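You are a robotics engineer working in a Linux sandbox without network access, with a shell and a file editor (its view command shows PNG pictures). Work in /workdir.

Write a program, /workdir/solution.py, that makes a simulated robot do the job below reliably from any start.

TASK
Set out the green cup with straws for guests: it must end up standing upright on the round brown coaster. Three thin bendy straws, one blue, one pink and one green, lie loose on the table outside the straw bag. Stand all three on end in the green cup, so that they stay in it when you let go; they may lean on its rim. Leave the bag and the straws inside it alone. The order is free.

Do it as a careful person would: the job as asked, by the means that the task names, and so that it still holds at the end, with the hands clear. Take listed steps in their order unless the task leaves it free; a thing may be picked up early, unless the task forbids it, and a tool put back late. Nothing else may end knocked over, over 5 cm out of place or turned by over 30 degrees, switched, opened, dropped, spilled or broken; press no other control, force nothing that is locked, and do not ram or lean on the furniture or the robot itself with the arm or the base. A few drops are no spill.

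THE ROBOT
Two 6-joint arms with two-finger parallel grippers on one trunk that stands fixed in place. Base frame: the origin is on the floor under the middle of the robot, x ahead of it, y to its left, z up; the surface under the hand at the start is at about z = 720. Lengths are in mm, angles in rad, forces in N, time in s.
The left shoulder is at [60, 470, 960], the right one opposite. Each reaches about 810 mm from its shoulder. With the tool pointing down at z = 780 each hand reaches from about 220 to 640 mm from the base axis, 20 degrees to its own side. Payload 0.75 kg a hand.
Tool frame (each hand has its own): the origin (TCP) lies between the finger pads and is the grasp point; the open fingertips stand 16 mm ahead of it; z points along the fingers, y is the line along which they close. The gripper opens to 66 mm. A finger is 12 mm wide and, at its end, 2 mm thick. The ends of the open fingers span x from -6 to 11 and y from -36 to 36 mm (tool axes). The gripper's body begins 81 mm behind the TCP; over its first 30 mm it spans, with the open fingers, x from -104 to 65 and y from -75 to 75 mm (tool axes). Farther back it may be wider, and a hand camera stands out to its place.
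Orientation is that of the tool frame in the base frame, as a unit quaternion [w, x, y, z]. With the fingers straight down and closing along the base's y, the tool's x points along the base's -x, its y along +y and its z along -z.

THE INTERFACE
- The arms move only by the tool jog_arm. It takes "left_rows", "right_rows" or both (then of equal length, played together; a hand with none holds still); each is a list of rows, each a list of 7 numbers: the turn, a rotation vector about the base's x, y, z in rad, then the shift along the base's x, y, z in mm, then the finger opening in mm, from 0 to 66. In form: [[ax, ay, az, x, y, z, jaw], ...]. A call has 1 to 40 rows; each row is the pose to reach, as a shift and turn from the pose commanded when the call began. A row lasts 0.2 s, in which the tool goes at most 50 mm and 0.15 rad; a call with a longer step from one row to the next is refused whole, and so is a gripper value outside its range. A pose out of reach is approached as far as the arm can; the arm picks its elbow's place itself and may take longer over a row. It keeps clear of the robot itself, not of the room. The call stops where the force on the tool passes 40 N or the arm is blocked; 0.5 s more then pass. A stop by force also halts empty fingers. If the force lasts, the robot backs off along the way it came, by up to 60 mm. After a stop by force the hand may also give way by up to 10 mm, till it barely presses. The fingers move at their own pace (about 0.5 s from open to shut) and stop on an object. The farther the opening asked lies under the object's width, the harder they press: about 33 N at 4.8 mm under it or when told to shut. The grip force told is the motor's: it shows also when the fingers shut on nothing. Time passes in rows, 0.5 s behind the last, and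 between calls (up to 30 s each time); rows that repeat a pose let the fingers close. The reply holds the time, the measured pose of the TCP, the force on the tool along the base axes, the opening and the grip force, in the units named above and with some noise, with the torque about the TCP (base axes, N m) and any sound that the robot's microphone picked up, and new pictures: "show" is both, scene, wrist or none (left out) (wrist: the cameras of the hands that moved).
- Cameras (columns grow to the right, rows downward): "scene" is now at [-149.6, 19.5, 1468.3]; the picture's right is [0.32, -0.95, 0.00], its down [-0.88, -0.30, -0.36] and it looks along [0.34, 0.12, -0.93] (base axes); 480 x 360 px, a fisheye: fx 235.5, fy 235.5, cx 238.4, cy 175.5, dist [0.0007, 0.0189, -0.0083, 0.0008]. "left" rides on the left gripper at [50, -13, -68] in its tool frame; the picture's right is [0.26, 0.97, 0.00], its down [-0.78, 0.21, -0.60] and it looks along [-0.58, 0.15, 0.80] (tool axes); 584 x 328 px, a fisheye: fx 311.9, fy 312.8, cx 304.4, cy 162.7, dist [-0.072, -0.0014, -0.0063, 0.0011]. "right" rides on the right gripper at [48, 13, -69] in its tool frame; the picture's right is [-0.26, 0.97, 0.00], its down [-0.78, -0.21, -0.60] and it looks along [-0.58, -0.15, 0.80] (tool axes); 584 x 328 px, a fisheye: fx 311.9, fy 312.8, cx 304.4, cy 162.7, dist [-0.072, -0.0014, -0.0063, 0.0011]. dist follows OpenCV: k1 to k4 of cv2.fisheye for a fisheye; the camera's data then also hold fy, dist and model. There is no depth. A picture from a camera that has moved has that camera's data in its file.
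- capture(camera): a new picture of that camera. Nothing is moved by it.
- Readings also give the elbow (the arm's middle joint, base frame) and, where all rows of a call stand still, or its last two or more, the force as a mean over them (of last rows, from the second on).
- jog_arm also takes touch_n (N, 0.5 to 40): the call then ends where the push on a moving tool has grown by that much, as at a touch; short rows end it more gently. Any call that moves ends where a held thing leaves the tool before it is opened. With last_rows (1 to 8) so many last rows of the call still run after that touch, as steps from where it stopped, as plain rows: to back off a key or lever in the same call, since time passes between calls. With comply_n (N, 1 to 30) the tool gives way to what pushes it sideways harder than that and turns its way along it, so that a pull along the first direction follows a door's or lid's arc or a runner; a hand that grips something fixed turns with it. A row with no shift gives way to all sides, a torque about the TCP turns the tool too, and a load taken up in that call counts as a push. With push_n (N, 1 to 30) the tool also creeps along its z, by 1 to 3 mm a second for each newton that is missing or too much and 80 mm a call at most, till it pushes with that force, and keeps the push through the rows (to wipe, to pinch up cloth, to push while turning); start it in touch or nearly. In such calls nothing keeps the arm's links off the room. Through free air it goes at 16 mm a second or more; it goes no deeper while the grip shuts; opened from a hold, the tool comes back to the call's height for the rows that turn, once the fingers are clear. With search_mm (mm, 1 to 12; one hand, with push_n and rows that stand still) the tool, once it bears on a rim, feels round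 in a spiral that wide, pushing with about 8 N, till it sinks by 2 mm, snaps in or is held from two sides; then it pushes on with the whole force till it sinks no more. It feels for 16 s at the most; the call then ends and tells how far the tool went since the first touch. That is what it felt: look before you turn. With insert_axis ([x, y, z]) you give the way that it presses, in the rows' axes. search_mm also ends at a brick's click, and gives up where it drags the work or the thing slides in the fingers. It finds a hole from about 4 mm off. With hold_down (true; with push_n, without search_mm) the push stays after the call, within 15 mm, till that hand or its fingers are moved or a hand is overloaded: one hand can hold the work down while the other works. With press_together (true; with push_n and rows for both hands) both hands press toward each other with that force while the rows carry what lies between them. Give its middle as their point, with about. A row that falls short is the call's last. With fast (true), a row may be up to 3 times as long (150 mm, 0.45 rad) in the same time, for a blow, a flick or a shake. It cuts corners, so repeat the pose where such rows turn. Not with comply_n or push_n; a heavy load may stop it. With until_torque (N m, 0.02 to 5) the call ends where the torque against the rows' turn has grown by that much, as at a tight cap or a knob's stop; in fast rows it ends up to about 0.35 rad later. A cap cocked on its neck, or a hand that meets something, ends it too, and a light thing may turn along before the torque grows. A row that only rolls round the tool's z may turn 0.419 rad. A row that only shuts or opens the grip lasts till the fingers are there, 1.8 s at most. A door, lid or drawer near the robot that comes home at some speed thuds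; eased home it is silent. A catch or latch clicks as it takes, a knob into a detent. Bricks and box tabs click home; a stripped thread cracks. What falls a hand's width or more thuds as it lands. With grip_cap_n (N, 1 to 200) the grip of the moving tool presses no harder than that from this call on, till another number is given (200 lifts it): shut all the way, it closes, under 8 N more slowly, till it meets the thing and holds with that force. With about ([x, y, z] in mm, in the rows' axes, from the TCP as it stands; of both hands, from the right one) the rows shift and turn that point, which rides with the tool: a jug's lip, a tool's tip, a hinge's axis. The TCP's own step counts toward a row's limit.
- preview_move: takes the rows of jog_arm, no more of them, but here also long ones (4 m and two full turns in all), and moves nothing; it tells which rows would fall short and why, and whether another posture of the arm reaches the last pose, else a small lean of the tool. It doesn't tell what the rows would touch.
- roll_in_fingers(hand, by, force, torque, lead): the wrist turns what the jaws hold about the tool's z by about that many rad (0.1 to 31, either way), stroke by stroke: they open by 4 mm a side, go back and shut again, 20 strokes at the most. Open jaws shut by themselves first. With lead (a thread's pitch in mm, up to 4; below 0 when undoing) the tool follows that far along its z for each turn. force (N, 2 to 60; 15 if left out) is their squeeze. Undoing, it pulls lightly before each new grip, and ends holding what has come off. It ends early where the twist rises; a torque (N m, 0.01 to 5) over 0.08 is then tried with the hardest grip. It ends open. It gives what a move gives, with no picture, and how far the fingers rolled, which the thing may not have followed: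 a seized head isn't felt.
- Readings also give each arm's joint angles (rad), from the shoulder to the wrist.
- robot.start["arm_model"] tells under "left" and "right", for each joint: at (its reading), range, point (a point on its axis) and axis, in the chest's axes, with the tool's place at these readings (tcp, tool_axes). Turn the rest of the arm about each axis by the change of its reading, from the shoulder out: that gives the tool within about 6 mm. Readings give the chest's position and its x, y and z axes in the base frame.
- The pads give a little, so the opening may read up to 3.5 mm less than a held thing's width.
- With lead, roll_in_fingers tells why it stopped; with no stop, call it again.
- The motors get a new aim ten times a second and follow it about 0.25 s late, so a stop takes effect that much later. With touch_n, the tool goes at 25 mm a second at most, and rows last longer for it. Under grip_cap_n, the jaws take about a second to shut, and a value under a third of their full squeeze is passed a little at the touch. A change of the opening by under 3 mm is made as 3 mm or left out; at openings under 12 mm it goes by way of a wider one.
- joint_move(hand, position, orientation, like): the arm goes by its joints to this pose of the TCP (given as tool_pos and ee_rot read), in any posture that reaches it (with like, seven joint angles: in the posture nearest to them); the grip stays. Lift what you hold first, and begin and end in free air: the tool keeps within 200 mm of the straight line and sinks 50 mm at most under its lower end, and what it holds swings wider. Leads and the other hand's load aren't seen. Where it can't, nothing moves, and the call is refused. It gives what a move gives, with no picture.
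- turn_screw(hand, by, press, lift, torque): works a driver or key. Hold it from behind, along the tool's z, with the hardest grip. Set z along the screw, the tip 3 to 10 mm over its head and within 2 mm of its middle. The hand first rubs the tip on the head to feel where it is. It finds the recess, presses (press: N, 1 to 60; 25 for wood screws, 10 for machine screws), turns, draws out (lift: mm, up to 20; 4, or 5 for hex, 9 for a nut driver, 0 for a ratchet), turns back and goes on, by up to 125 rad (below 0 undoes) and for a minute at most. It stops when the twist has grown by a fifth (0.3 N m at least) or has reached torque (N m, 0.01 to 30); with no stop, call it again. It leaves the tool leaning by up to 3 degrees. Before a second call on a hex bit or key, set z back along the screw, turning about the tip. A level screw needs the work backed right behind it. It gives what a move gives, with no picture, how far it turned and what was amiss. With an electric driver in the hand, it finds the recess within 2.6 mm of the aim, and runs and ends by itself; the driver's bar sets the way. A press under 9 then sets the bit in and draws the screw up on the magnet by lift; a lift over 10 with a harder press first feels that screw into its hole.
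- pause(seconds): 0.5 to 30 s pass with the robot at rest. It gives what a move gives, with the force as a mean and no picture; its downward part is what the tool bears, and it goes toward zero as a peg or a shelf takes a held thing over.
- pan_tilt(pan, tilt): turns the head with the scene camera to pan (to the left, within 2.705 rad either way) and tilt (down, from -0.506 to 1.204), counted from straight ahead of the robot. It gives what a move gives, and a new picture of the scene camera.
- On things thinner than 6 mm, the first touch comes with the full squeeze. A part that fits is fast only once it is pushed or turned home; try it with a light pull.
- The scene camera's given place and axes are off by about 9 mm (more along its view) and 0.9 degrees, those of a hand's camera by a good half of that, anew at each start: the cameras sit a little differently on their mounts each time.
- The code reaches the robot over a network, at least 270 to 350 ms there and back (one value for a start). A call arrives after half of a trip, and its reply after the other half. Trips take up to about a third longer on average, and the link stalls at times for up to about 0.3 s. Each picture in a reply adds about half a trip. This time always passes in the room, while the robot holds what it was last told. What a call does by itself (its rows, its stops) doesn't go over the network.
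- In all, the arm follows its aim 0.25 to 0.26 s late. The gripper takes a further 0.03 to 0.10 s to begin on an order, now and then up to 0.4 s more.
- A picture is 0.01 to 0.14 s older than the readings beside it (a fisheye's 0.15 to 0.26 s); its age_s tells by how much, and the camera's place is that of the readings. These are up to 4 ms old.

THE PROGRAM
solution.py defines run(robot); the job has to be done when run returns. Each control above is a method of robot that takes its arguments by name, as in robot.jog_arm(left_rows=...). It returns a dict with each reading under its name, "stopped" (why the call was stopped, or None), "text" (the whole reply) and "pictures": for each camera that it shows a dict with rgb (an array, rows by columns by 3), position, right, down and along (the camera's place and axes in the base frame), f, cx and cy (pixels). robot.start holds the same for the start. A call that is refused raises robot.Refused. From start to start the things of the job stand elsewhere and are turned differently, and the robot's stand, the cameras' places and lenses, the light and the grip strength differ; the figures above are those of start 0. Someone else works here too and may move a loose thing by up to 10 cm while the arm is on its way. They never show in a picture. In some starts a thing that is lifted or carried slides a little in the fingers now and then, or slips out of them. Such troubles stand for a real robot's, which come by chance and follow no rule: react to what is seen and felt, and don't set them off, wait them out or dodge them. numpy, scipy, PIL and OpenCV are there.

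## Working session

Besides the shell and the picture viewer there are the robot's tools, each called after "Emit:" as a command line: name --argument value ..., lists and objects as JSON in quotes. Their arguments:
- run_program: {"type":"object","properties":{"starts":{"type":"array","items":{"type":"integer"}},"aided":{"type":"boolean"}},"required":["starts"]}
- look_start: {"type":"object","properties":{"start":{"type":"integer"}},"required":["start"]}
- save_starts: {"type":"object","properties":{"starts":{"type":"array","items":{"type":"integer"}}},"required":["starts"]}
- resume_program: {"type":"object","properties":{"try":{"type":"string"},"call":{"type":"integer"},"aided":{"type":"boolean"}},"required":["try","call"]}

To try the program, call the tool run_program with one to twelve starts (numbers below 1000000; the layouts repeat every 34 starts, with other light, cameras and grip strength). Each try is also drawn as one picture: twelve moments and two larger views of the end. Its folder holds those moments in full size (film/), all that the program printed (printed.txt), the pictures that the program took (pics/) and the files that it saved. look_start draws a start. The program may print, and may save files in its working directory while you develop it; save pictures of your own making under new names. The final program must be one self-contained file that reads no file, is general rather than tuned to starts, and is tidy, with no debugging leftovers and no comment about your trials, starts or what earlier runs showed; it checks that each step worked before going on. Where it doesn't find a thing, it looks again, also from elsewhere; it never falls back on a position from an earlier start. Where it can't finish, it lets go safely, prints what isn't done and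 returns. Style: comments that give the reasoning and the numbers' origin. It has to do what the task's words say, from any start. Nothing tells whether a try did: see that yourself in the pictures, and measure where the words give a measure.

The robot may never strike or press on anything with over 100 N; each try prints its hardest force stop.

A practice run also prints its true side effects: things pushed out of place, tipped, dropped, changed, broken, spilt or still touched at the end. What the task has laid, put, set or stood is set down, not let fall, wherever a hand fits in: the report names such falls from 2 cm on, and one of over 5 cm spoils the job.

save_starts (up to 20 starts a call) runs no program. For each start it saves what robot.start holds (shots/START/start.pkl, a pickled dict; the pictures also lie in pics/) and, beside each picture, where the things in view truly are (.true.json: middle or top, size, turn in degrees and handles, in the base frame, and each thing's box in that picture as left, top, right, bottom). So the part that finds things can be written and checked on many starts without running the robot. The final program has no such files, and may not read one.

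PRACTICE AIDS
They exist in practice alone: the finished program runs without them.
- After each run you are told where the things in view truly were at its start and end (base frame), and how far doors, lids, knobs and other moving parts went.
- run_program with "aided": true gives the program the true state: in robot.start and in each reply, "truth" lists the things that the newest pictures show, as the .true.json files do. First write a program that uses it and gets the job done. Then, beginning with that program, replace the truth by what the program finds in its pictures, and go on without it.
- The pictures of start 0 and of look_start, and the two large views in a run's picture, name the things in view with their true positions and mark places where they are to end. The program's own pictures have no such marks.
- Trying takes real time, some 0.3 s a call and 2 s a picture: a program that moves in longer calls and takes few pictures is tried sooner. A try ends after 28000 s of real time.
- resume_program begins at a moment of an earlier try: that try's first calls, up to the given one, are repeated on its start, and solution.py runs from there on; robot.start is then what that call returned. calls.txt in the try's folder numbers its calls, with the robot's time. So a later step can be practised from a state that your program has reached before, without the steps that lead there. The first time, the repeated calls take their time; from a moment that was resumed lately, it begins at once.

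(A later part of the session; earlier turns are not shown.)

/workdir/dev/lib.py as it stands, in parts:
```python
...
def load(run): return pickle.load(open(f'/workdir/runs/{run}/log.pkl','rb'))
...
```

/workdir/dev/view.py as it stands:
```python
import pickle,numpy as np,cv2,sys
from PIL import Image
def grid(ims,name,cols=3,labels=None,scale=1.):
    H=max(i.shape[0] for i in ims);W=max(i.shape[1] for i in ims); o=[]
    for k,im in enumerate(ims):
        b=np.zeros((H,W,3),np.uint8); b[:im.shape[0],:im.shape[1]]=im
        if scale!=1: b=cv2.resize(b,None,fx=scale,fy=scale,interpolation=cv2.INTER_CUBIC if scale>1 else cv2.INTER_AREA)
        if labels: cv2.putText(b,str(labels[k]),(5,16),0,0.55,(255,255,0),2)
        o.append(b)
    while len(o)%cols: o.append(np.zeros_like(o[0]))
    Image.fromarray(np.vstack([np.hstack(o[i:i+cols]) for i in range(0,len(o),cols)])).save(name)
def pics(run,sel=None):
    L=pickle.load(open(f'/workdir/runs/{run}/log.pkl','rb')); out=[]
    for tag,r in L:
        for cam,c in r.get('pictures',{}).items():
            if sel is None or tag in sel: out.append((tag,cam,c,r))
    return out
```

```bash
cd /workdir/dev; cat p5_plan.py
```

```text
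# ---------------------------------------------------------------------------------------------
# Keeping clear, and choosing how to grip. Obstacles are balls: rows of x, y, z and a radius.

def balls(points, radius):
    return np.c_[np.reshape(points, (-1, 3)), np.full(np.size(points) // 3, radius)]


def vessel(foot, radius, height):
    """Balls for a cup or glass: small ones round the rim, a large one for body and ornaments."""
    rim = [foot + radius * heading(a) + (height - 5) * UP for a in np.arange(18) * math.pi / 9]
    return np.vstack([balls(rim, 6), balls(foot + 0.44 * height * UP, 0.56 * height)])


# The robot's own deck overhangs the table: its edge is at x = 170, from z = 800 to 833.
DECK = np.vstack([balls(list(product([165], range(-610, 611, 15), [805, 828])), 5),
                  balls(list(product([40, 110], range(-600, 601, 50), [793])), 40)])
# Boxes (low and high corner) round the half of a hand that lies toward the tool's +y. The first
# three are the finger and move with it; then the rail, the two cameras and the wrist.
HAND_BOXES = np.array([[[-3, 0, 4], [10, 4, 16]], [[-8, 0, -20], [18, 12, 4]],
                       [[-22, 0, -81], [28, 27, -20]], [[-25, 0, -115], [25, 75, -81]],
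                       [[25, 0, -98], [70, 32, -60]], [[-104, 0, -160], [-25, 28, -100]],
                       [[-35, 0, -230], [35, 35, -115]]], float)


def hand_boxes(jaw):
    boxes = HAND_BOXES.copy()
    boxes[:3, :, 1] += jaw / 2
    return boxes[:, 0], boxes[:, 1]


def clearance(pose, jaw, obstacles, straw=None):
    """Least distance from a hand and the straw it holds to the obstacles, and of its body to the
    table, which only the fingers are meant to come near."""
    (tcp, axes), (low, high) = pose, hand_boxes(jaw)
    local = (obstacles[:, :3] - tcp) @ axes
    mirrored = np.c_[local[:, 0], np.abs(local[:, 1]), local[:, 2]][:, None]
    outside = np.maximum(np.maximum(low - mirrored, mirrored - high), 0)
    gaps = np.sqrt((outside**2).sum(2).min(1))
    up = axes[2] * (1, -np.sign(axes[2, 1]), 1)
    height = tcp[2] + np.minimum(low[3:] * up, high[3:] * up).sum(1).min()
    if straw is not None:
        gaps = np.minimum(gaps, np.linalg.norm(local[:, None] - straw, axis=2).min(1) - STRAW_RADIUS)
        height = min(height, tcp[2] + (straw @ axes[2]).min())
    return min((gaps - obstacles[:, 3]).min(), height - TABLE)


def arm_balls(hand):
    """An arm as an obstacle for the other one."""
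    tcp, axes, elbow, wrist = forward(hand.side, hand.joints)
    parts = np.array([[0, 25, 0], [0, -25, 0], [0, 50, -90], [0, -50, -90], [45, 0, -80],
                      [-70, 0, -130], [0, 0, -150]])
    return balls([*(tcp + parts @ axes.T), *np.linspace(wrist, elbow, 6)], 50)


def route(hand, goal, obstacles):
    """A path to the joint angles goal that keeps clear, if need be by way of higher places."""
    def room(q):
        tcp, axes = forward(hand.side, q)[:2]
        return min(clearance((tcp, axes), hand.jaw, obstacles, hand.straw), tcp[2] - TABLE - 16)

    def detours(q):
        """The pose itself, then ever higher: straight up, or swung up about the shoulder."""
        above = [hand.reach(shifted(forward(hand.side, q), h * UP)) for h in (70, 150, 240)]
        swung = [q - (0, a, 0, 0, 0, 0) for a in (0.25, 0.5, 0.8)]
        return [q] + [p for pair in zip(above, swung) for p in pair if p is not None]

    start = hand.joints
    at_start, at_goal = room(start), room(goal)

    def clear(a, b):
        # 35 mm cover the arm's cutting corners; close to its ends a path may be as tight as they.
        for q in np.linspace(a, b, 3 + int(np.abs(b - a).max() / 0.04)):
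            if room(q) < min(35, at_start - 3 + 30 * np.abs(q - start).max(),
                             at_goal - 3 + 30 * np.abs(q - goal).max()):
                return False
        return True

    outs = [q for q in detours(start) if clear(start, q)]
    ins = [q for q in detours(goal) if clear(q, goal)]
    for i, k in sorted(product(range(len(outs)), range(len(ins))), key=sum):
        if clear(outs[i], ins[k]):
            return [outs[i], ins[k], goal]
    return None


def cost(hand, poses, jaw, obstacles):
    """How awkward it is to take these poses: infinite if one is out of reach or collides."""
    path = [hand.reach(pose) for pose in poses]
    if any(q is None for q in path):
        return math.inf
    room = min(clearance(pose, jaw, obstacles) for pose in poses)
    if room < 3:
        return math.inf
    # A nearly straight elbow or wrist follows less exactly; a wrist near its stop cannot correct.
    strain = max(5 * max(0, 1 - q[2]) + 4 * max(0, 0.6 - q[4]) + 2 * max(0, abs(q[5]) - 2.5)
                 + 2 * max(0, abs(q[3]) - 2) + 4 * max(0, q[1] - 0.95) for q in path)
    return strain + 3 * max(0, 1 - room / 30) ** 2


def bearing(hand, point):
    """The direction from a hand's shoulder to a point."""
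    return math.atan2(*(point - shoulder(hand.side))[1::-1])


def rim_pinch(cup, azimuth, flip, pitch):
    """The pose that pinches the cup's wall: the cup is wider than the gripper opens."""
    axes, tangent = tool_axes(azimuth + flip * math.pi / 2, pitch), heading(azimuth + math.pi / 2)
    corners = np.insert(np.vstack([NEAR_FINGER[:3], [-9.0, -17.0]]), 1, 0, axis=1)
    edge = np.linspace(corners[:-1], corners[1:], 20).reshape(-1, 3) @ axes.T
    # A slanting finger lies across the round wall: it goes in less deep, and what goes in is
    # centred on the wall, so that the flat pads hold the cup at three places.
    rim = edge[:, 2].min() + 24 - 11 * abs(pitch)
    across = edge[edge[:, 2] < rim] @ tangent
    inner = math.sqrt((CUP_RADIUS - CUP_WALL) ** 2 - min(np.ptp(across) / 2, 25) ** 2)
    return (cup + (CUP_RADIUS + inner) / 2 * heading(azimuth) + (CUP_HEIGHT - rim) * UP
            - (across.min() + across.max()) / 2 * tangent), axes


def carried(pose, cup, goal, swing):
    """The pose of the hand that holds the cup, once the cup is at goal and turned by swing."""
    return goal + rot_z(swing) @ (pose[0] - cup), rot_z(swing) @ pose[1]


def straw_pinch(ends, inset, flip, pitch, roll):
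    """The pose that pinches a lying straw inset mm from its first end, the fingertips on the table.

    The fingers slant toward the long part by pitch, which spares the wrist that much of the
    quarter turn that stands the straw up. Roll leans the hand sideways, away from an obstacle.
    """
    along = unit(ends[1] - ends[0])
    yaw = math.atan2(flip * along[1], flip * along[0])
    axes = turn(roll * along) @ tool_axes(yaw, flip * pitch)
    corners = np.insert(NEAR_FINGER[1:3], 1, 0, axis=1) @ axes.T
    tcp = ends[0] + inset * along - corners.mean(0)
    tcp[2] = TABLE - corners[:, 2].min()
    return tcp, axes


def in_tool(pose, ends):
    """Points along a straw in the frame of the hand that holds it; the last is the tip."""
    return (np.linspace(*ends, 12) - pose[0]) @ pose[1]


def holding(straw, tip, along, approach):
    """The pose that has the held straw point along to tip, the fingers along approach."""
    def frame(axis, hint):
        square = unit(hint - (hint @ axis) * axis)
        return np.c_[axis, square, np.cross(axis, square)]

    axes = frame(along, approach) @ frame(unit(straw[-1] - straw[0]), UP).T
    return tip - axes @ straw[-1], axes


def insertion(straw, cup, approach, fall):
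    """Poses with the straw's tip over the cup, at its rim and at its floor, then with it let go.

    The fingers point toward approach and the straw's top toward fall. Leaning by 24 degrees with
    the tip 20 mm off the middle, it passes the rim 24 mm off the middle on the other side: clear
    of both walls, and with little left to sink until it rests on the rim.
    """
    lean = math.radians(24)
    along = -math.cos(lean) * UP - math.sin(lean) * heading(fall)
    poses = [holding(straw, cup + way * heading(fall) + height * UP, along, heading(approach))
             for way, height in ((0, CUP_HEIGHT + 40), (0, CUP_HEIGHT), (-20, CUP_FLOOR + 3))]
    return poses + [backed_off(poses[-1], 60)]
```

```bash
cd /workdir/dev; sed -n 1,300p p6_job.py
```

```text
# ---------------------------------------------------------------------------------------------
# The job

# Poses of the left hand (the right one's are mirrored): x, y, z, then yaw, pitch and roll in
# degrees. The survey turns every joint well both ways, with the fingers far above the cup.
PARK = (300, 430, 1030, 0, 0, 0)
SURVEY = ((330, 200, 1000, -35, 0, 0), (300, 200, 960, -85, -15, 0), (430, 130, 950, -150, -5, 0),
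          (520, 280, 960, -115, 10, 20), (360, 100, 920, -110, -20, 20), (420, 120, 960, 160, -60, 0))
CUP_JAW, STRAW_JAW = 30.0, 22.0  # openings that leave a finger 8 mm or more of room
CUP_GRIP, NO_CAP = 20.0, 200.0   # N: far more than the weight needs, yet gentle on plastic
# A straw is flattened by any closing that seeks a force. The gripper moves in whole millimetres,
# and under 10 mm in twos: from exactly CAGE, asked for PINCH, it stops at 6.0 and leaves it at
# that. The straw then bears about 0.7 N, a hundred times its weight.
CAGE, PINCH = 12.0, 6.5
CARRY = 24.0                     # the cup passes over straws and coaster, and cannot fall far
OFF_CENTRE = COASTER_RADIUS - CUP_RADIUS + 2  # beyond this the cup's foot overhangs the coaster
MOVED = 25.0                     # two views of a thing that has stayed put differ by less
ROUNDS = 16                      # four steps do the job; the rest is for handing over and retries


class Job:
    def __init__(self, robot):
        self.robot = robot
        self.hands = [Hand(robot, side) for side in SIDES]
        self.head_error = np.zeros(3), np.eye(3)
        # Where things were last seen; None, or no entry, for what has to be looked for.
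        self.cup = self.coaster = self.figure = None
        self.lying, self.standing, self.glasses = {}, {}, []
        self.calibrated = self.cup_placed = False
        self.tried = Counter()  # ways of gripping already used, so that a retry takes another

    # -- Moving

    def other(self, hand):
        return self.hands[1 - self.hands.index(hand)]

    def obstacles(self, but=None):
        """All that stands or lies about, but for the thing that is to be gripped."""
        parts = [DECK] + [vessel(g * (1, 1, 0) + TABLE * UP, GLASS_RADIUS, GLASS_HEIGHT)
                          for g in self.glasses]
        if self.cup is not None and but != "cup":
            parts.append(vessel(self.cup, CUP_RADIUS, CUP_HEIGHT))
        for colour, ends in {**self.lying, **self.standing}.items():
            if colour != but:
                parts.append(balls(np.linspace(*ends, 30), STRAW_RADIUS + 1))
        return np.vstack(parts)

    def travel(self, hand, pose):
        """Bring a hand to a pose through free air; tells whether there was a way."""
        obstacles = np.vstack([self.obstacles(), arm_balls(self.other(hand))])
        goal = hand.reach(pose)
        if goal is None or clearance(pose, hand.jaw, obstacles, hand.straw) < 3:
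            return False
        if np.abs(goal - hand.joints).max() > 0.04:
            path = route(hand, goal, obstacles)
            if path is None:
                return False
            hand.follow(path)
        return True

    def travel_open(self, hand, pose):
        """Travel, and there open the fingers, which else hide the middle of the picture."""
        arrived = clearance(pose, OPEN, self.obstacles()) > 3 and self.travel(hand, pose)
        if arrived and hand.jaw < OPEN:
            hand.set_jaw(OPEN)
        return arrived

    def visit(self, hand, entry):
        """Travel to PARK or to a pose of the SURVEY."""
        x, y, z, yaw, pitch, roll = entry
        s = OUTWARD[hand.side]
        axes = tool_axes(*np.radians([s * yaw, pitch, s * roll]))
        return self.travel_open(hand, (np.array([x, s * y, z], float), axes))

    def park(self, *hands):
        # Where one hand is in the other's way, the second pass finds it gone.
        for _ in range(2):
            hands = [hand for hand in hands if not self.visit(hand, PARK)]
        if hands:
            raise Setback(f"the {hands[0].side} hand finds no way back")

    def aim_at(self, hand, point, slopes=(35, 50), swings=(0, 20, -20, 40, -40), avoid=None):
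        """Get a point into view between the fingers, from about the side of the hand's shoulder.

        With avoid, the view is at least 40 degrees off that direction. Tells whether it worked.
        """
        obstacles = np.vstack([self.obstacles(), arm_balls(self.other(hand))])
        camera_tilt = math.acos(hand.mount[1][2, 2])
        for swing, slope, distance in product(np.radians(swings), np.radians(slopes), (370, 430, 310, 500)):
            yaw = bearing(hand, point) + swing * OUTWARD[hand.side]
            if avoid is not None and abs(math.sin(yaw - avoid)) < 0.64:
                continue
            axes = tool_axes(yaw, math.pi / 2 - slope - camera_tilt)
            sight = math.cos(slope) * heading(yaw) - math.sin(slope) * UP
            pose = point - distance * sight - axes @ (hand.mount[0] * (1, 0, 1)), axes
            if clearance(pose, OPEN, obstacles) > 40 and self.travel_open(hand, pose):
                return True
        return False

    # -- Looking

    def head_view(self):
        picture = self.robot.capture(camera="scene")["pictures"]["scene"]
        (origin, axes), (shift, twist) = stated_place(picture), self.head_error
        return View("scene", picture, origin + shift, twist @ axes)

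    def note(self, view, colours=()):
        """Take in a view; returns the places that it gives for the things that it shows.

        The head's camera stands still and so places round things best; a hand's slanting view
        only tells when they have moved. Of straws known to lie, only colours are looked for.
        """
        found = {}
        if coaster := view.find_round("coaster"):
            found["coaster"] = coaster[0]
            if self.coaster is None or not view.fine or math.dist(coaster[0], self.coaster) > MOVED:
                self.coaster = coaster[0]
        cup = view.find_round("cup")
        if cup and self.coaster is not None and math.dist(cup[0], self.coaster) < COASTER_RADIUS:
            cup = view.find_round("cup", TABLE + COASTER_HEIGHT)
        if cup:
            found["cup"] = cup[0]
            if self.cup is None or math.dist(cup[0], self.cup) > MOVED:
                self.cup, self.figure, self.cup_placed = cup[0], None, False
            elif not view.fine:
                self.cup = cup[0]
            if view.fine and (figure := view.find_figure(cup[0])) is not None:
                self.figure = figure
        for colour in (c for c in STRAWS if c in colours or c not in self.lying):
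            if cup and view.fine and (ends := view.find_standing(colour, cup[0])) is not None:
                found[colour] = self.standing[colour] = ends - cup[0] + self.cup
                self.lying.pop(colour, None)
            elif lying := view.find_lying(colour, 12, found.get("cup", self.cup)):
                found[colour] = self.lying[colour] = view.whole_straw(lying, self.lying.get(colour))
                self.standing.pop(colour, None)
        return found

    def survey(self):
        """Views of the whole table: from the head, from each hand in turn, from the head again."""
        self.park(*self.hands)
        views = [self.head_view()]
        for hand in self.hands:
            views += [hand.look() for entry in SURVEY if self.visit(hand, entry)]
            self.park(hand)
        return views + [self.head_view()]

    def prepare(self):
        """Calibrate the arms and the cameras, and find the things."""
        self.robot.pan_tilt(pan=0.0, tilt=0.9)  # the middle of the picture on the middle of the table
        self.head_error = np.zeros(3), np.eye(3)
        views = self.survey()
        self.head_error, fewest = calibrate(self.hands, views)
        if fewest < 8:
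            raise Setback("too little was seen to calibrate the arms")
        for view in views:
            self.note(view, STRAWS)
        self.glasses = [g for g in find_glasses(views)
                        if self.cup is None or math.dist(g[:2], self.cup[:2]) > 2 * GLASS_RADIUS]
        self.calibrated = True

    def ever_wider_views(self):
        """Batches of views: of the cup from three pairs of places, then of the whole table."""
        for slopes, swings in (((35, 50), (0, 20, -20, 40, -40)), ((50, 35), (-35, 35)), ((60, 50), (35, 0))):
            if self.cup is not None:
                hands = sorted(self.hands, key=lambda hand: math.dist(hand.pose[0], self.cup))
                hands = [h for h in hands if self.aim_at(h, self.cup + CUP_HEIGHT * UP, slopes, swings)]
                yield [hand.look() for hand in hands] + [self.head_view()]
        yield self.survey()

    def inspect(self):
        """See how far the job has come. A straw can hide another and a hand the coaster's edge,
        so the looking goes on until all is accounted for."""
        unseen, offsets = {*SHAPE, *STRAWS} - set(self.lying), []
        for views in self.ever_wider_views():
            for view in views:
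                found = self.note(view)
                unseen -= set(found)
                # Taken within one view, the difference is free of that view's error.
                if view.fine and "cup" in found and "coaster" in found:
                    offsets.append(found["cup"] - found["coaster"])
            if not unseen:
                break
        self.standing = {c: ends for c, ends in self.standing.items() if c not in unseen}
        if "cup" in unseen:
            self.cup = None
        if self.cup is None or self.coaster is None:
            self.cup_placed = False
            return
        off = math.hypot(*np.median(offsets or [self.cup - self.coaster], axis=0)[:2])
        self.robot.note("inspect", unseen, off, np.array(offsets)[:, :2] if offsets else 0, self.cup, list(self.standing), list(self.lying))
        # A cup that was passed once, or put right twice, is not taken up again for a few mm.
        self.cup_placed = off < OFF_CENTRE * (2 if self.cup_placed or self.tried["placing"] > 2 else 1)

    # -- The cup

    def cup_plan(self, hand, cup, goal, obstacles):
        """The best way for a hand to take the cup to goal: (cost, key, grip, swing)."""
        # Unseen, the figure is on the side that faces away from the robot.
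        figure = math.atan2(cup[1], cup[0]) if self.figure is None else self.figure
        grips = []
        for degrees, flip, pitch in product(range(0, 360, 15), (1, -1), range(-50, 51, 10)):
            azimuth, key = math.radians(degrees), ("cup", hand.side, degrees // 45)
            grip = rim_pinch(cup, azimuth, flip, math.radians(pitch))
            price = cost(hand, [grip, shifted(grip, 45 * UP)], CUP_JAW, obstacles)
            crowded = max(0, 0.85 - np.abs(wrap(azimuth - figure - ORNAMENTS)).min())
            grips.append((price + 7 * crowded + (pitch / 35) ** 2 + self.tried[key], key, grip))
        best = (math.inf, None, None, None)
        for price, key, grip in sorted(grips, key=lambda g: g[0]):
            if price >= best[0]:
                break
            extra, swing = self.cup_swing(hand, grip, cup, goal, obstacles)
            if price + extra < best[0]:
                best = (price + extra, key, grip, swing)
        return best

    @staticmethod
    def cup_swing(hand, grip, cup, goal, obstacles):
        """By how much the held cup is best turned on its way to goal: (cost, swing)."""
        options = []
        for swing in np.radians(range(-120, 121, 15)):
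            end = carried(grip, cup, goal, swing)
            price = cost(hand, [end, shifted(end, 45 * UP)], CUP_JAW, obstacles)
            options.append((price + 0.3 * abs(swing), swing, end))
        for price, swing, end in sorted(options, key=lambda o: o[0]):
            if price < math.inf and hand.line(shifted(grip, CARRY * UP), shifted(end, CARRY * UP)):
                return price, swing
        return math.inf, None

    def choose_for_cup(self):
        """(hand, key, grip, swing, goal): to the coaster, or else to where the other hand takes over."""
        obstacles, top = self.obstacles("cup"), self.coaster + COASTER_HEIGHT * UP
        plans = [(*self.cup_plan(hand, self.cup, top, obstacles), hand) for hand in self.hands]
        price, key, grip, swing, hand = min(plans, key=lambda p: p[0])
        if price < 6:
            return hand, key, grip, swing, top
        giver = min(self.hands, key=lambda h: math.dist(shoulder(h.side), self.cup))
        things = np.vstack([obstacles, balls(self.coaster, COASTER_RADIUS)])
        # Both arms reach best near the middle line, about 430 mm ahead.
        spots = [np.array([x, y, TABLE]) for x, y in product(range(300, 601, 20), range(-120, 121, 20))]
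        for spot in sorted(spots, key=lambda s: math.hypot(s[0] - 430, 2 * s[1])):
            room = (np.linalg.norm(things[:, :2] - spot[:2], axis=1) - things[:, 3]).min()
            if room > CUP_RADIUS + 20 and math.dist(spot, self.cup) > 50:
                relay = self.cup_plan(giver, self.cup, spot, obstacles)
                if relay[0] < price - 1:
                    return (giver, *relay[1:], spot)
                break
        if price == math.inf:
            raise Setback("no hand can take the cup to the coaster")
        return hand, key, grip, swing, top

    def grip_cup(self):
        """Pinch the cup's wall after a close look; returns (hand, cup, swing, goal)."""
        for _ in range(4):
            hand, key, grip, swing, goal = self.choose_for_cup()
            self.park(self.other(hand))
            hovers = [shifted(backed_off(grip, back), 40 * UP) for back in (70, 35, 0)]
            if not any(self.travel_open(hand, pose) for pose in hovers):
                self.tried[key] += 3
                continue
            planned, figure = self.cup, self.figure
            cup = self.note(hand.look()).get("cup")
            if cup is None:
                self.tried[key] += 1
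                raise Setback("the cup is not seen under the hand")
            same_figure = self.figure is None or (figure is not None and abs(wrap(self.figure - figure)) < 0.3)
            if math.dist(cup, planned) < MOVED and same_figure:
                break
        else:
            raise Setback("the hand did not get above the cup")
        self.tried[key] += 0.5
        grip = shifted(grip, cup - planned)
        hand.set_jaw(CUP_JAW)
        hand.slide(shifted(grip, 45 * UP), shifted(grip, 34 * UP))
        hand.look()
        hand.feel(grip)
        self.robot.note("at rim", hand.side, (hand.pose[0] - grip[0]) @ grip[1])
        if hand.pose[0][2] > grip[0][2] + 8:
            raise Setback("the fingers did not pass the cup's rim")
        hand.set_jaw(0, CUP_GRIP)
        if not 1.5 < hand.width < 12:
            raise Setback("the fingers missed the cup's wall")
        return hand, cup, swing, goal

    def move_cup(self):
        """Carry the cup low over the table, centre it by the other hand's view, and set it down."""
        hand, cup, swing, goal = self.grip_cup()
        helper, grip = self.other(hand), hand.pose
        end, self.cup_placed = carried(grip, cup, goal, swing), False
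        try:
            hand.slide(shifted(grip, CARRY * UP), step=6)
            hand.slide(shifted(end, CARRY * UP), step=10)
            self.cup, self.figure = goal, None if self.figure is None else self.figure + swing
            for _ in range(3):
                if goal[2] == TABLE or not self.aim_at(helper, self.cup + 40 * UP):
                    break
                view = helper.look()
                held = view.find_round("cup", goal[2] + hand.pose[0][2] - end[0][2])
                coaster = view.find_round("coaster")
                self.robot.note("held", held and held[0], coaster and coaster[0], self.cup, hand.pose[0] - end[0])
```

```bash
cd /workdir/dev; sed -n 300,570p p6_job.py; cat devwrap.py lib.py replay.py t_plan.py
```

```text
                self.robot.note("held", held and held[0], coaster and coaster[0], self.cup, hand.pose[0] - end[0])
                if not coaster or (not held and math.dist(coaster[0], self.cup) < MOVED):
                    break
                shift = (coaster[0] - (held[0] if held else self.cup)) * (1, 1, 0)
                end = np.r_[(hand.pose[0] + shift)[:2], end[0][2]], end[1]
                if np.linalg.norm(shift) < MOVED:
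                    break
                self.cup, self.coaster = self.cup + shift, coaster[0]
                hand.slide(shifted(end, CARRY * UP), step=10)
            hand.slide(shifted(end, CARRY * UP), shifted(end, 12 * UP), step=4, within=2)
            self.tried["placing"] += 1
        except (Setback, self.robot.Refused):
            # Whatever went wrong, a cup that is still held is set down where it is.
            end = np.r_[hand.pose[0][:2], grip[0][2] + TABLE - cup[2]], hand.pose[1]
            self.cup = np.r_[(end[0] + end[1] @ ((cup - grip[0]) @ grip[1]))[:2], TABLE]
            raise
        finally:
            if hand.width > 1.5:
                hand.touch_down(shifted(end, -2 * UP))
            self.robot.note("set down", hand.width, hand.pose[0] - end[0])
            hand.set_jaw(CUP_JAW, NO_CAP)
        hand.slide(shifted(hand.pose, 50 * UP), step=8, within=8)

    # -- The straws

    def insertion_plans(self, hand, straw):
        """Ways to put a held straw into the cup, best first: (cost, approach, fall)."""
        obstacles, plans = self.obstacles(), []
        taken = [math.atan2(*(top - foot)[1::-1]) for foot, top in self.standing.values()]
        for swing, fall in product(np.radians(range(-75, 76, 15)), np.radians(range(-180, 180, 30))):
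            approach = bearing(hand, self.cup) + swing
            over, _, down, clear = insertion(straw, self.cup, approach, fall)
            # Swung toward the middle, the hand would stand in the way of the one that watches; held
            # level, it comes near the glasses. Straws are best left fanned out, away from the arms.
            price = (cost(hand, [over, down, clear], STRAW_JAW, obstacles)
                     + 0.3 * abs(swing) + 1.5 * max(0, swing * OUTWARD[hand.side])
                     + 2 * max(0, 0.3 + down[1][2, 2]) + 1 - math.cos(fall)
                     + sum(max(0, 1 - abs(wrap(fall - a)) / 0.7) for a in taken))
            plans.append((price, approach, fall))
        return sorted(p for p in plans if p[0] < math.inf)

    def choose_for_straw(self, colour):
        """The easiest pinch: (cost, hand, key, which end, way of pinching, whether to hand over)."""
        obstacles, pinches = self.obstacles(colour), []
        for hand, order, flip, pitch, inset, roll in product(
                self.hands, (1, -1), (1, -1), (0, 15, 30), (25, 50), (0, 5, -5, 10, -10, 15, -15)):
            key, way = (colour, hand.side, order, flip), (inset, flip, math.radians(pitch), math.radians(roll))
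            grip = straw_pinch(self.lying[colour][::order], *way)
            price = cost(hand, [grip, backed_off(grip, 60)], STRAW_JAW, obstacles)
            price += (roll / 7) ** 2 + (pitch / 35) ** 2 + inset / 40 + self.tried[key]
            pinches.append((price, hand, key, order, way))
        best, onward = (math.inf,), {}
        for price, hand, key, order, way in sorted(pinches, key=lambda p: p[0]):
            if price >= best[0]:
                break
            ends, hold = self.lying[colour][::order], (hand.side, *way[:3])
            grip = straw_pinch(ends, *way)
            if hold not in onward:
                plans = self.insertion_plans(hand, in_tool(grip, ends))
                # Laying the straw down for the other hand counts as a very awkward insertion.
                onward[hold] = min((plans[0][0] if plans else math.inf, False),
                                   (6 + 6 * self.tried[colour, "handed over"], True))
            if price + onward[hold][0] < best[0] and hand.line(backed_off(grip, 60), shifted(grip, -12 * UP)):
                best = (price + onward[hold][0], hand, key, order, way, onward[hold][1])
        return best

    def find_under(self, hand, colour, expected):
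        """The ends of the straw under a hand, in the order of the expected ones."""
        ends = self.note(hand.look(), STRAWS).get(colour)
        if ends is None or colour not in self.lying:
            self.lying.pop(colour, None)
            raise Setback(f"the {colour} straw is not seen under the hand")
        return min(ends, ends[::-1], key=lambda e: math.dist(e[0], expected[0]))

    def grip_straw(self, colour):
        """Take up a lying straw after a look from above and another from close by.

        Returns the hand that holds it and whether that is to hand it over.
        """
        for _ in range(4):
            plan = self.choose_for_straw(colour)
            if plan[0] == math.inf:
                raise Setback(f"no hand can take the {colour} straw")
            _, hand, key, order, way, hand_over = plan
            planned = self.lying[colour][::order]
            self.park(self.other(hand))
            hovers = [backed_off(straw_pinch(planned, *way), back) for back in (90, 120, 60)]
            if not any(self.travel_open(hand, pose) for pose in hovers):
                self.tried[key] += 3
                continue
            self.tried[key] += 0.3
            ends = self.find_under(hand, colour, planned)
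            if np.abs(ends - planned).max() > MOVED:
                continue
            hand.set_jaw(STRAW_JAW)
            hand.feel(backed_off(straw_pinch(ends, *way), 35), 8)
            former, ends = ends, self.find_under(hand, colour, ends)
            self.robot.note("pinch", colour, hand.side, np.round(way, 2), hand_over, (former - planned)[0], (ends - former)[0])
            if math.dist(ends[0], former[0]) < 12:
                break
        else:
            raise Setback(f"the hand did not get above the {colour} straw")
        self.tried[key] += 0.7
        grip = straw_pinch(ends, *way)
        self.pinch(hand, grip, abs(math.sin(way[3])))
        hand.straw, lying = in_tool(shifted(grip, 1.3 * UP), ends), self.lying.pop(colour)
        hand.slide(backed_off(grip, 45), step=6, within=8)
        if not hand.holds_straw():
            self.lying[colour] = lying
            raise Setback(f"the fingers missed the {colour} straw")
        return hand, hand_over

    def pinch(self, hand, grip, slant):
        """Close on a straw with the fingertips below its middle, yet free of the table.

        Rubbing on the table would throw off the opening, which has to be right to 0.2 mm. So the
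        table is felt for first, and then the fingers are shut in the air, which zeroes their count.
        Where the hand leans sideways by slant, closing lifts the lower finger, and the hand follows.
        """
        hand.feel(shifted(grip, 14 * UP))
        table = hand.touch_down(grip)
        self.robot.note("touch", table - grip[0][2], ((hand.pose[0] - grip[0]) @ grip[1])[1], hand.width)
        grip = np.r_[grip[0][:2], table], grip[1]
        for gap in (1.2, 1.6, 2.0):
            hand.slide(shifted(grip, 18 * UP), step=3, within=7)
            hand.set_jaw(0)
            hand.set_jaw(CAGE)
            free = hand.width
            hand.set_jaw(STRAW_JAW)
            hand.feel(shifted(grip, 5 * UP))
            hand.sink_to(table + gap)
            hand.set_jaw(CAGE)
            hand.sink_to(table + gap - slant * (STRAW_JAW - CAGE) / 2)
            self.robot.note("cage", hand.pose[0][2] - table, ((hand.pose[0] - grip[0]) @ grip[1])[1], hand.width, free)
            if abs(hand.width - free) < 0.15:
                hand.set_jaw(PINCH)
                return
            hand.set_jaw(STRAW_JAW)
        raise Setback("the fingers do not close freely round the straw")

    def lay_down(self, hand, colour):
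        """Lay the held straw where both hands reach, its free end toward the other hand."""
        obstacles, options = self.obstacles(), []
        for x, y, swing in product(range(280, 481, 40), range(-80, 81, 40), np.radians(range(-60, 61, 30))):
            along = heading(swing - OUTWARD[hand.side] * math.pi / 2)
            ends = np.array([x, y, TABLE + STRAW_RADIUS]) + np.outer((-0.5, 0.5), STRAW_LENGTH * along)
            pose = holding(hand.straw, ends[1] + 4 * UP, along, -UP)
            gaps = np.linalg.norm(obstacles[:, None, :2] - np.linspace(*ends, 20)[:, :2], axis=2)
            room = (gaps.min(1) - obstacles[:, 3]).min()
            price = cost(hand, [pose, backed_off(pose, 60)], STRAW_JAW, obstacles)
            if room > 10 and price < math.inf:
                options.append((price + math.hypot(x - 350, y) / 100 + abs(swing) + 40 / room, pose, ends))
        for _, pose, ends in sorted(options, key=lambda o: o[0])[:8]:
            if self.travel(hand, backed_off(pose, 60)):
                hand.feel(backed_off(pose, 15), 6)
                hand.feel(pose)
                self.lying[colour] = ends
                self.release(hand, backed_off(pose, 60))
                return
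        raise Setback(f"there is no room to lay the {colour} straw down")

    @staticmethod
    def release(hand, clear):
        hand.set_jaw(STRAW_JAW)
        hand.straw = None
        hand.slide(clear, step=8, within=10)

    def over_cup(self, hand, colour):
        """Bring the held straw over the cup and have the other hand's camera check on both.

        Returns the poses of the insertion.
        """
        helper = self.other(hand)
        for last in (False, False, True):
            for _, approach, fall in self.insertion_plans(hand, hand.straw)[:12]:
                poses = insertion(hand.straw, self.cup, approach, fall)
                if hand.line(*poses) and self.travel(hand, poses[0]):
                    break
            else:
                raise Setback("no way leads over the cup")
            self.robot.note("over", math.degrees(approach - bearing(hand, self.cup)), math.degrees(fall), hand.pose[0] - poses[0][0])
            if last or not self.aim_at(helper, self.cup + (CUP_HEIGHT + 30) * UP, avoid=approach):
                return poses
            view = helper.look()
            cup, along = view.find_round("cup", self.cup[2]), view.find_held(colour, hand.pose)
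            if along is None and not hand.holds_straw():
                raise Setback(f"the {colour} straw has slipped out")
            pivot = np.zeros(3) if along is None else np.cross(unit(hand.straw[-1] - hand.straw[0]), along)
            self.robot.note("watched", along is not None, np.degrees(pivot[1]), cup and cup[0] - self.cup)
            if cup and math.dist(cup[0], self.cup) > MOVED:
                self.cup, self.cup_placed = cup[0], False
            elif np.linalg.norm(pivot) > 0.06:  # 10 mm at the tip
                hand.straw = PADS + (hand.straw - PADS) @ turn(pivot).T
            else:
                return poses
            self.park(helper)

    def move_straw(self, colour):
        """Stand a straw in the cup, or lay it within reach of the hand that can."""
        hand, hand_over = self.grip_straw(colour)
        try:
            poses = None if hand_over else self.over_cup(hand, colour)
        except (Setback, self.robot.Refused):
            if hand.holds_straw():
                self.lay_down(hand, colour)
            raise
        if hand_over:
            self.tried[colour, "handed over"] += 1
            self.lay_down(hand, colour)
            return
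        over, rim, down, clear = poses
        try:
            hand.slide(over, rim, down, step=8, within=5)
            self.other(hand).look()
        finally:  # opening is also the gentlest way out for a straw that is caught in the cup
            self.standing[colour] = hand.straw[[-1, 0]] @ down[1].T + down[0]
            self.release(hand, clear)

    # -- The whole

    def undone(self):
        """What is left to do, in words."""
        return ([] if self.cup_placed else ["the cup is not on the coaster"]) + [
            f"the {colour} straw is not in the cup" for colour in STRAWS if colour not in self.standing]

    def step(self):
        """Do the next thing: the cup first, as it is easier to grip empty, then the easiest straw."""
        if self.cup is None or self.coaster is None:
            raise Setback("the cup or the coaster is not found")
        if not self.cup_placed:
            self.move_cup()
        elif self.lying:
            self.move_straw(min(self.lying, key=lambda colour: self.choose_for_straw(colour)[0]))
        else:
            raise Setback("a straw is not found")

    def let_go(self):
        """Open the fingers and lift the hands clear of whatever they were working on."""
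        for hand in self.hands:
            with suppress(Setback, self.robot.Refused):
                if hand.straw is not None and hand.holds_straw():
                    room = clearance(hand.pose, hand.jaw, self.obstacles(), hand.straw)
                    hand.feel(shifted(hand.pose, -max(0, room - 10) * UP), 8)
            hand.straw = None
            with suppress(Setback, self.robot.Refused):
                hand.set_jaw(max(hand.jaw, STRAW_JAW), NO_CAP)
                if hand.pose[0][2] < TABLE + CUP_HEIGHT + 30:
                    hand.slide(shifted(hand.pose, 55 * UP), step=8, within=10)


def run(robot):
    job, setbacks = Job(robot), Counter()
    for rounds_left in reversed(range(ROUNDS)):
        try:
            if job.calibrated:
                job.inspect()
            else:
                job.prepare()
            if not job.undone() or not rounds_left or max(setbacks.values(), default=0) >= 5:
                break
            job.step()
        except (Setback, robot.Refused) as setback:
            print(f"Setback: {setback}")
            setbacks[str(setback)] += 1
            job.let_go()
    with suppress(Setback, robot.Refused):
        job.park(*job.hands)
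    print("Not done: " + "; ".join(job.undone()) if job.undone() else "Done.")


# ---- development logging (not part of the final file)
import pickle as _pickle
class _Rec:
    def __init__(s,robot): s._r=robot; s.start=robot.start; s.Refused=robot.Refused; s.log=[('start',{},robot.start)]; s.truth=robot.start.get('truth')
    def __getattr__(s,n):
        f=getattr(s._r,n)
        def g(**k):
            r=f(**k); s.log.append((n,k,r))
            if r.get('truth'): s.truth=r['truth']
            return r
        return g
    def note(s,*a):
        s.log.append(('note',a,{}))
        with np.printoptions(precision=1,suppress=True,linewidth=250): print(len(s.log),*[round(x,1) if isinstance(x,float) else str(x).replace(chr(10),'') for x in a])
_run=run
def run(robot):
    rec=_Rec(robot)
    try: _run(rec)
    finally: _pickle.dump(rec.log,open('log.pkl','wb'))
import pickle,json,sys,glob,time
from view import grid
exec(open('/workdir/dev/p1_head.py').read()); exec(open('/workdir/dev/p2_view.py').read())
np.set_printoptions(linewidth=200,suppress=True,precision=2)
def load(run): return pickle.load(open(f'/workdir/runs/{run}/log.pkl','rb'))
def truth(start):
    th={}
    for c in ['scene','left','right']:
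        for t in json.load(open(f'/workdir/shots/{start%34}/pics/000_{c}.true.json'))['things']:
            th[(t['name'],tuple(t.get('centre',t.get('top'))))]=t
    T={'straws':[]}
    for (n,c),t in th.items():
        if n=='coaster': T['coaster']=np.array(c)
        if n=='green straw cup':
            a=np.radians(t['yaw']); T['cup']=np.array(c[:2])+rot_z(a)[:2,:2]@[1.0,-7.9]; T['cupyaw']=t['yaw']
        if n=='short bendy straw':
            a=np.radians(t['yaw']); T['straws'].append((np.array(c),heading(a)))
    return T
def given(c):
    u,_,vt=np.linalg.svd(np.stack([c['right'],c['down'],c['along']],1)); return np.array(c['position'],float),u@vt
def qR(q): return Rotation.from_quat([q[1],q[2],q[3],q[0]]).as_matrix()
def rd(r,side): return np.delete(np.array(r[side+'_joint angles'],float),2)
def calls(run,a,b):
    L=load(run)
    for i,(n,k,r) in list(enumerate(L))[a:b]:
        if n=='note': print(i,'note',k[0]); continue
        if n!='jog_arm': print(i,n,k); continue
        s='left' if 'left_rows' in k else 'right'; rows=k[s+'_rows']
        print(i,s[0],len(rows),np.round(rows[-1][3:],1),{x:k[x] for x in k if 'rows' not in x},'->',r['t'],r[s+'_tool_pos'],'F',r[s+'_contact_force'],'w',r[s+'_width'],r[s+'_grasp_force'],r['stopped'] or '',*[l for l in r['text'].split('\n') if 'sound' in l or 'heard' in l])
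def shots(run,idx,name='../m0.png',cols=3,scale=.8):
    L=load(run); ims=[];lab=[]
    for i in idx:
        for cam,c in L[i][2].get('pictures',{}).items(): ims.append(c['rgb']); lab.append(f'{i} {cam}')
    grid(ims,name,cols,lab,scale)
exec(open('/workdir/dev/lib.py').read()); exec(open('/workdir/dev/core.py').read())
class R:
    def note(s,*a): pass
def replay(run,nsurvey=None):
    """job calibrated on a run's survey; views of all later pictures by log index"""
    L=load(run); r=R(); r.start=L[0][2]; j=Job(r); H={h.side:h for h in j.hands}
    def view(i):
        cam=L[i][1]['camera']; p=L[i][2]['pictures'][cam]
        if cam=='scene':
            (o,a),(s,t)=stated_place(p),j.head_error; return View('scene',p,o+s,t@a)
        k=i
        while cam+'_joint angles' not in L[k][2] or L[k][0]=='capture': k-=1
        q=rd(L[k][2],cam); return View(cam,p,*H[cam].camera_place(q),q)
    idx=[i for i,x in enumerate(L) if x[0]=='capture']
    sc=[i for i in idx if L[i][1]['camera']=='scene']
    views=[view(i) for i in idx if i<=sc[1]]
    j.head_error,few=calibrate(j.hands,views)
    return L,j,view,idx,views
if __name__=='__main__':
  for run in sys.argv[1:]:
    L,j,view,idx,views=replay(run); T=truth(int(run.split('start')[1])); print(run)
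    for v in views:
        c=v.find_round('cup'); k=v.find_round('coaster')
        f=lambda a,t:'   -   ' if a is None else '%4.0f%4.0f'%tuple(a[0][:2]-t[:2])
        print(v.camera[0],f(c,T['cup']),f(k,T['coaster']),end=' |')
    print()
exec(open('/workdir/dev/lib.py').read()); exec(open('/workdir/dev/core.py').read())
class R:
    def note(s,*a): pass
def mkjob(s):
    r=R(); r.start=pickle.load(open(f'/workdir/shots/{s}/start.pkl','rb')); j=Job(r); T=truth(s)
    j.cup=np.r_[T['cup'],720.]; j.coaster=np.r_[T['coaster'][:2],720.]; j.figure=math.radians(T['cupyaw']+82)
    j.lying={c:np.array([m-98.5*u,m+98.5*u]) for c,(m,u) in zip(STRAWS,T['straws'])}
    for c in ['scene','left','right']:
        for t in json.load(open(f'/workdir/shots/{s}/pics/000_{c}.true.json'))['things']:
            if t['name']=='tumbler': j.glasses.append(np.array(t['centre'],float))
    return j
if __name__=='__main__':
  for s in map(int,sys.argv[1:]):
    j=mkjob(s); t=time.time()
    hand,key,grip,swing,goal=j.choose_for_cup()
    o=f"{s} {key[1][0]} tilt {math.degrees(math.acos(-grip[1][2,2])):.0f} sw {math.degrees(swing):.0f} {'RELAY' if goal[2]==720 else ''} |"
    j.cup=j.coaster+6*UP
    while j.lying:
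        P={c:j.choose_for_straw(c) for c in j.lying}; c=min(P,key=lambda c:P[c][0])
        if P[c][0]==math.inf: o+=' IMPOSSIBLE'; break
        p,hand,key,order,way,ho=P[c]; ends=j.lying.pop(c)[::order]; st=in_tool(straw_pinch(ends,*way),ends)
        o+=f" {p:.1f}{hand.side[0]} i{way[0]} p{math.degrees(way[2]):.0f} r{math.degrees(way[3]):.0f}"
        if ho:
            o+=' HAND'; j.tried[c,'handed over']+=1; hand.straw=st; j.travel=lambda *a:True; hand.feel=lambda *a:0; j.release=lambda *a:0
            j.lay_down(hand,c); hand.straw=None; o+=' %d,%d |'%tuple(j.lying[c].mean(0)[:2]); continue
        q,a,d=j.insertion_plans(hand,st)[0]
        o+=f" c{q:.1f} sw{math.degrees(a-bearing(hand,j.cup)):.0f} f{math.degrees(d):.0f} |"
        f=j.cup+4*UP-36*heading(d); j.standing[c]=np.array([f,f+197*(.8*UP+.6*heading(d))])
    print(o,f'{time.time()-t:.0f}s',flush=True)
```

```bash
cd /workdir; ls runs | tail -12; ls runs/025_start2; cat runs/025_start2/printed.txt; cat runs/025_start17/printed.txt
```

```text
021_start2
021_start6
022_start1
022_start2
022_start6
023_start6
024_start1
024_start6
025_start17
025_start2
025_start3
026_start17
calls.txt
film
film.png
log.pkl
pics
printed.txt
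solution.py
64 at rim left [ 2.7 -1.3 -1.7]
77 held [493.5  73.7 754.2] [492.4  -4.3 720. ] [493.   -3.6 726. ] [ 0.6  0.3 28.2]
79 set down 4.6 [-0.2 -3.3  6.9]
Setback: the left arm cannot reach that far
94 inspect set() 80.6 [[ 7.3 76.6] [ 5.3 84.2]] [498.   80.2 720. ] [] ['blue', 'pink', 'green']
107 at rim left [ 0.9 -1.   0.9]
117 held None [494.4  -5.5 720. ] [494.1  -2.4 726. ] [ 0.2 -0.8 26. ]
120 set down 3.5 [ 2.9 -0.2  1.7]
132 inspect set() 16.8 [[ 14.2 -10.3] [ 13.7  -8.4]] [507.  -14.3 726. ] [] ['blue', 'pink', 'green']
Setback: the cup is not seen under the hand
151 inspect set() 16.5 [[ 13.9 -10.1] [ 13.6  -8.2]] [507.1 -14.3 726. ] [] ['blue', 'pink', 'green']
Setback: the cup is not seen under the hand
168 inspect set() 16.8 [[ 13.4  -8.6] [ 14.3 -10.3]] [507.  -14.3 726. ] [] ['blue', 'pink', 'green']
180 at rim right [-0.4  0.6 -0.8]
189 held [510.1  -4.8 751.6] [494.4  -4.  720. ] [495.4  -4.9 726. ] [ 0.3  0.  25.6]
194 set down 2.9 [2.4 1.1 0.7]
206 inspect set() 8.7 [[-3.2  7.9] [-3.3  8.2]] [490.2   3.2 726. ] [] ['blue', 'pink', 'green']
217 pinch blue left [25.   1.   0.3  0. ] False [-0.8  0.7  0. ] [0.1 0.4 0. ]
220 touch 0.2 1.0 22.9
229 cage 1.6 -0.8 11.9 11.9
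236 over -15.0 0.0 [-0.5 -0.5 -1. ]
241 watched True 0.5 [ 0.7 -0.9  0. ]
257 inspect set() 8.5 [[-2.8  7.6] [-3.5  8.1]] [490.6   3.4 726. ] ['blue'] ['pink', 'green']
267 pinch pink left [25.  -1.   0.5  0. ] False [-0.1  0.7  0. ] [0.2 0.6 0. ]
270 touch -0.0 0.1 20.9
279 cage 1.6 -5.0 11.9 11.9
286 over -15.0 30.0 [ 0.4 -0.7 -1. ]
291 watched True 0.4 [-0.2  0.4  0. ]
308 inspect set() 9.0 [[-5.9  6.5] [-5.7  7.3]] [487.2   0.8 726. ] ['blue', 'pink'] ['green']
318 pinch green right [25. -1.  0.  0.] False [1.5 4.4 0. ] [0.4 0.  0. ]
322 touch -0.8 -1.0 22.9
332 cage 1.5 -1.7 11.9 11.9
339 over 30.0 90.0 [ 1.4 -0.8 -0. ]
344 watched True -0.0 [ 1.7 -0.5  0. ]
360 inspect set() 6.4 [[-6.3  1.2] [-6.5 -0.7]] [486.3  -5.  726. ] ['blue', 'green'] ['pink']
Setback: no hand can take the pink straw
368 inspect set() 6.7 [[-6.5 -0.8] [-6.9  0.5]] [486.4  -5.  726. ] ['blue', 'green'] ['pink']
Setback: no hand can take the pink straw
376 inspect set() 6.3 [[-6.  -1.5] [-6.6  0.8]] [486.4  -5.  726. ] ['blue', 'green'] ['pink']
Setback: no hand can take the pink straw
384 inspect set() 6.7 [[-6.3 -1.2] [-7.  -0.2]] [486.3  -4.9 726. ] ['blue', 'green'] ['pink']
Setback: no hand can take the pink straw
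392 inspect set() 7.1 [[-6.5 -0.8] [-7.6 -0.9]] [486.2  -5.  726. ] ['blue', 'green'] ['pink']
Setback: no hand can take the pink straw
400 inspect set() 6.8 [[-6.  -1.2] [-7.5 -0.7]] [486.4  -5.  726. ] ['blue', 'green'] ['pink']
Not done: the pink straw is not in the cup
63 at rim left [0.9 0.6 1.3]
Setback: the fingers missed the cup's wall
78 inspect set() 394.8 [[-61.5 390. ]] [387.5 286.3 720. ] [] ['blue', 'pink', 'green']
90 at rim left [-3.1  1.4  2. ]
101 held [ 448.3 -101.2  749.4] [ 452.  -100.4  720. ] [ 452.2 -102.7  726. ] [-0.7 -0.3 23.4]
106 set down 5.2 [ 2.4 -2.4  2.3]
118 inspect set() 5.5 [[ 1.3 -4.6] [ 2.  -5.8]] [ 453.6 -107.7  726. ] [] ['blue', 'pink', 'green']
130 pinch pink right [25.  1.  0.  0.] False [-1.4  1.5  0. ] [ 0.3 -0.3  0. ]
134 touch -1.1 0.4 24.0
144 cage 0.4 -1.9 12.0 12.0
152 over 30.0 30.0 [-2.7 -1.2  3.3]
157 watched True 2.6 [-0.2 -2.9  0. ]
172 inspect set() 5.1 [[ 2.3 -5.7] [ 0.9 -4. ]] [ 453.5 -107.6  726. ] ['pink'] ['blue', 'green']
181 pinch blue left [25.  -1.   0.5  0. ] False [-0.5 -0.5  0. ] [-0.1  0.5  0. ]
184 touch 0.8 1.9 21.8
194 cage 0.5 0.0 12.0 12.0
201 over -15.0 60.0 [-0.   0.2 -1.7]
205 watched True -0.5 [1.3 1.8 0. ]
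222 inspect set() 6.0 [[ 1.6 -5.2] [ 1.3 -6.5]] [ 453.3 -107.9  726. ] ['pink', 'blue'] ['green']
233 pinch green right [25.  -1.   0.3 -0.1] False [-1.2 -1.1  0. ] [-0.8  1.5  0. ]
236 touch 25.8 -0.7 21.8
248 cage 1.4 -1.8 12.0 12.0
Setback: the fingers missed the green straw
274 inspect set() 5.6 [[ 1.5 -6.2] [ 1.  -4.8]] [ 454.4 -105.9  726. ] ['pink', 'blue'] ['green']
286 pinch green right [25.   1.   0.3 -0.1] False [-0.5 -3.   0. ] [ 0.  -2.9  0. ]
289 touch 24.2 -0.1 22.2
300 cage 0.3 -0.0 12.0 12.0
Setback: the fingers missed the green straw
326 inspect set() 5.9 [[ 1.8 -6.4] [ 1.2 -5. ]] [ 454.4 -106.   726. ] ['pink', 'blue'] ['green']
337 pinch green right [25.  -1.   0.3 -0.1] False [0.4 4.9 0. ] [-0.2  1.7  0. ]
340 touch 25.9 -1.8 22.4
351 cage -0.4 -0.4 12.0 12.0
Setback: the fingers missed the green straw
377 inspect set() 6.5 [[ 1.3 -6.6] [ 2.  -5.9]] [ 453.2 -108.2  726. ] ['pink', 'blue'] ['green']
387 pinch green right [25.  -1.   0.3 -0.1] False [ 0.6 -1.8  0. ] [-0.2  0.2  0. ]
390 touch 26.2 1.6 21.6
401 cage 0.6 0.4 12.0 12.0
Setback: the fingers missed the green straw
427 inspect set() 6.0 [[ 2.3 -6. ] [ 1.4 -5.4]] [ 454.3 -105.7  726. ] ['pink', 'blue'] ['green']
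439 pinch green right [25.   1.   0.3 -0.1] False [-0.1 -2.8  0. ] [-0.3  4.1  0. ]
442 touch 24.3 -1.2 21.6
456 cage 0.0 -1.2 12.0 12.0
Setback: the fingers missed the green straw
482 inspect set() 5.3 [[ 2.  -6. ] [ 0.8 -4.1]] [ 453.3 -107.9  726. ] ['pink', 'blue'] ['green']
Not done: the green straw is not in the cup
```

View /workdir/start0/pics/000_scene.png

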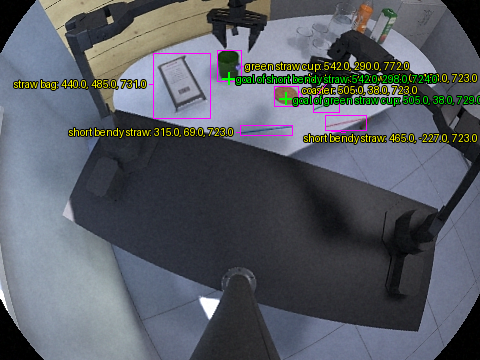

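```bash
cd /workdir/dev; cat > q.py <<'E'
exec(open('/workdir/dev/lib.py').read())
ims=[];lab=[]
for run in ['025_start2','025_start3','025_start17']:
    L=load(run)
    for i,(n,k,r) in enumerate(L):
        if n=='note' and k[0]=='at rim':
            caps=[j for j in range(i) if L[j][0]=='capture'][-2:]
            for j in caps:
                for cam,c in L[j][2]['pictures'].items(): ims.append(c['rgb']); lab.append(f'{run[4:]} {j} {cam}')
print(lab)
grid(ims,'../m0.png',4,lab,.6)
E
python3 q.py
```

```text
['start2 56 left', 'start2 61 left', 'start2 99 left', 'start2 104 left', 'start2 172 right', 'start2 177 right', 'start3 56 left', 'start3 60 left', 'start3 113 left', 'start3 118 left', 'start17 56 left', 'start17 60 left', 'start17 83 left', 'start17 87 left']
```

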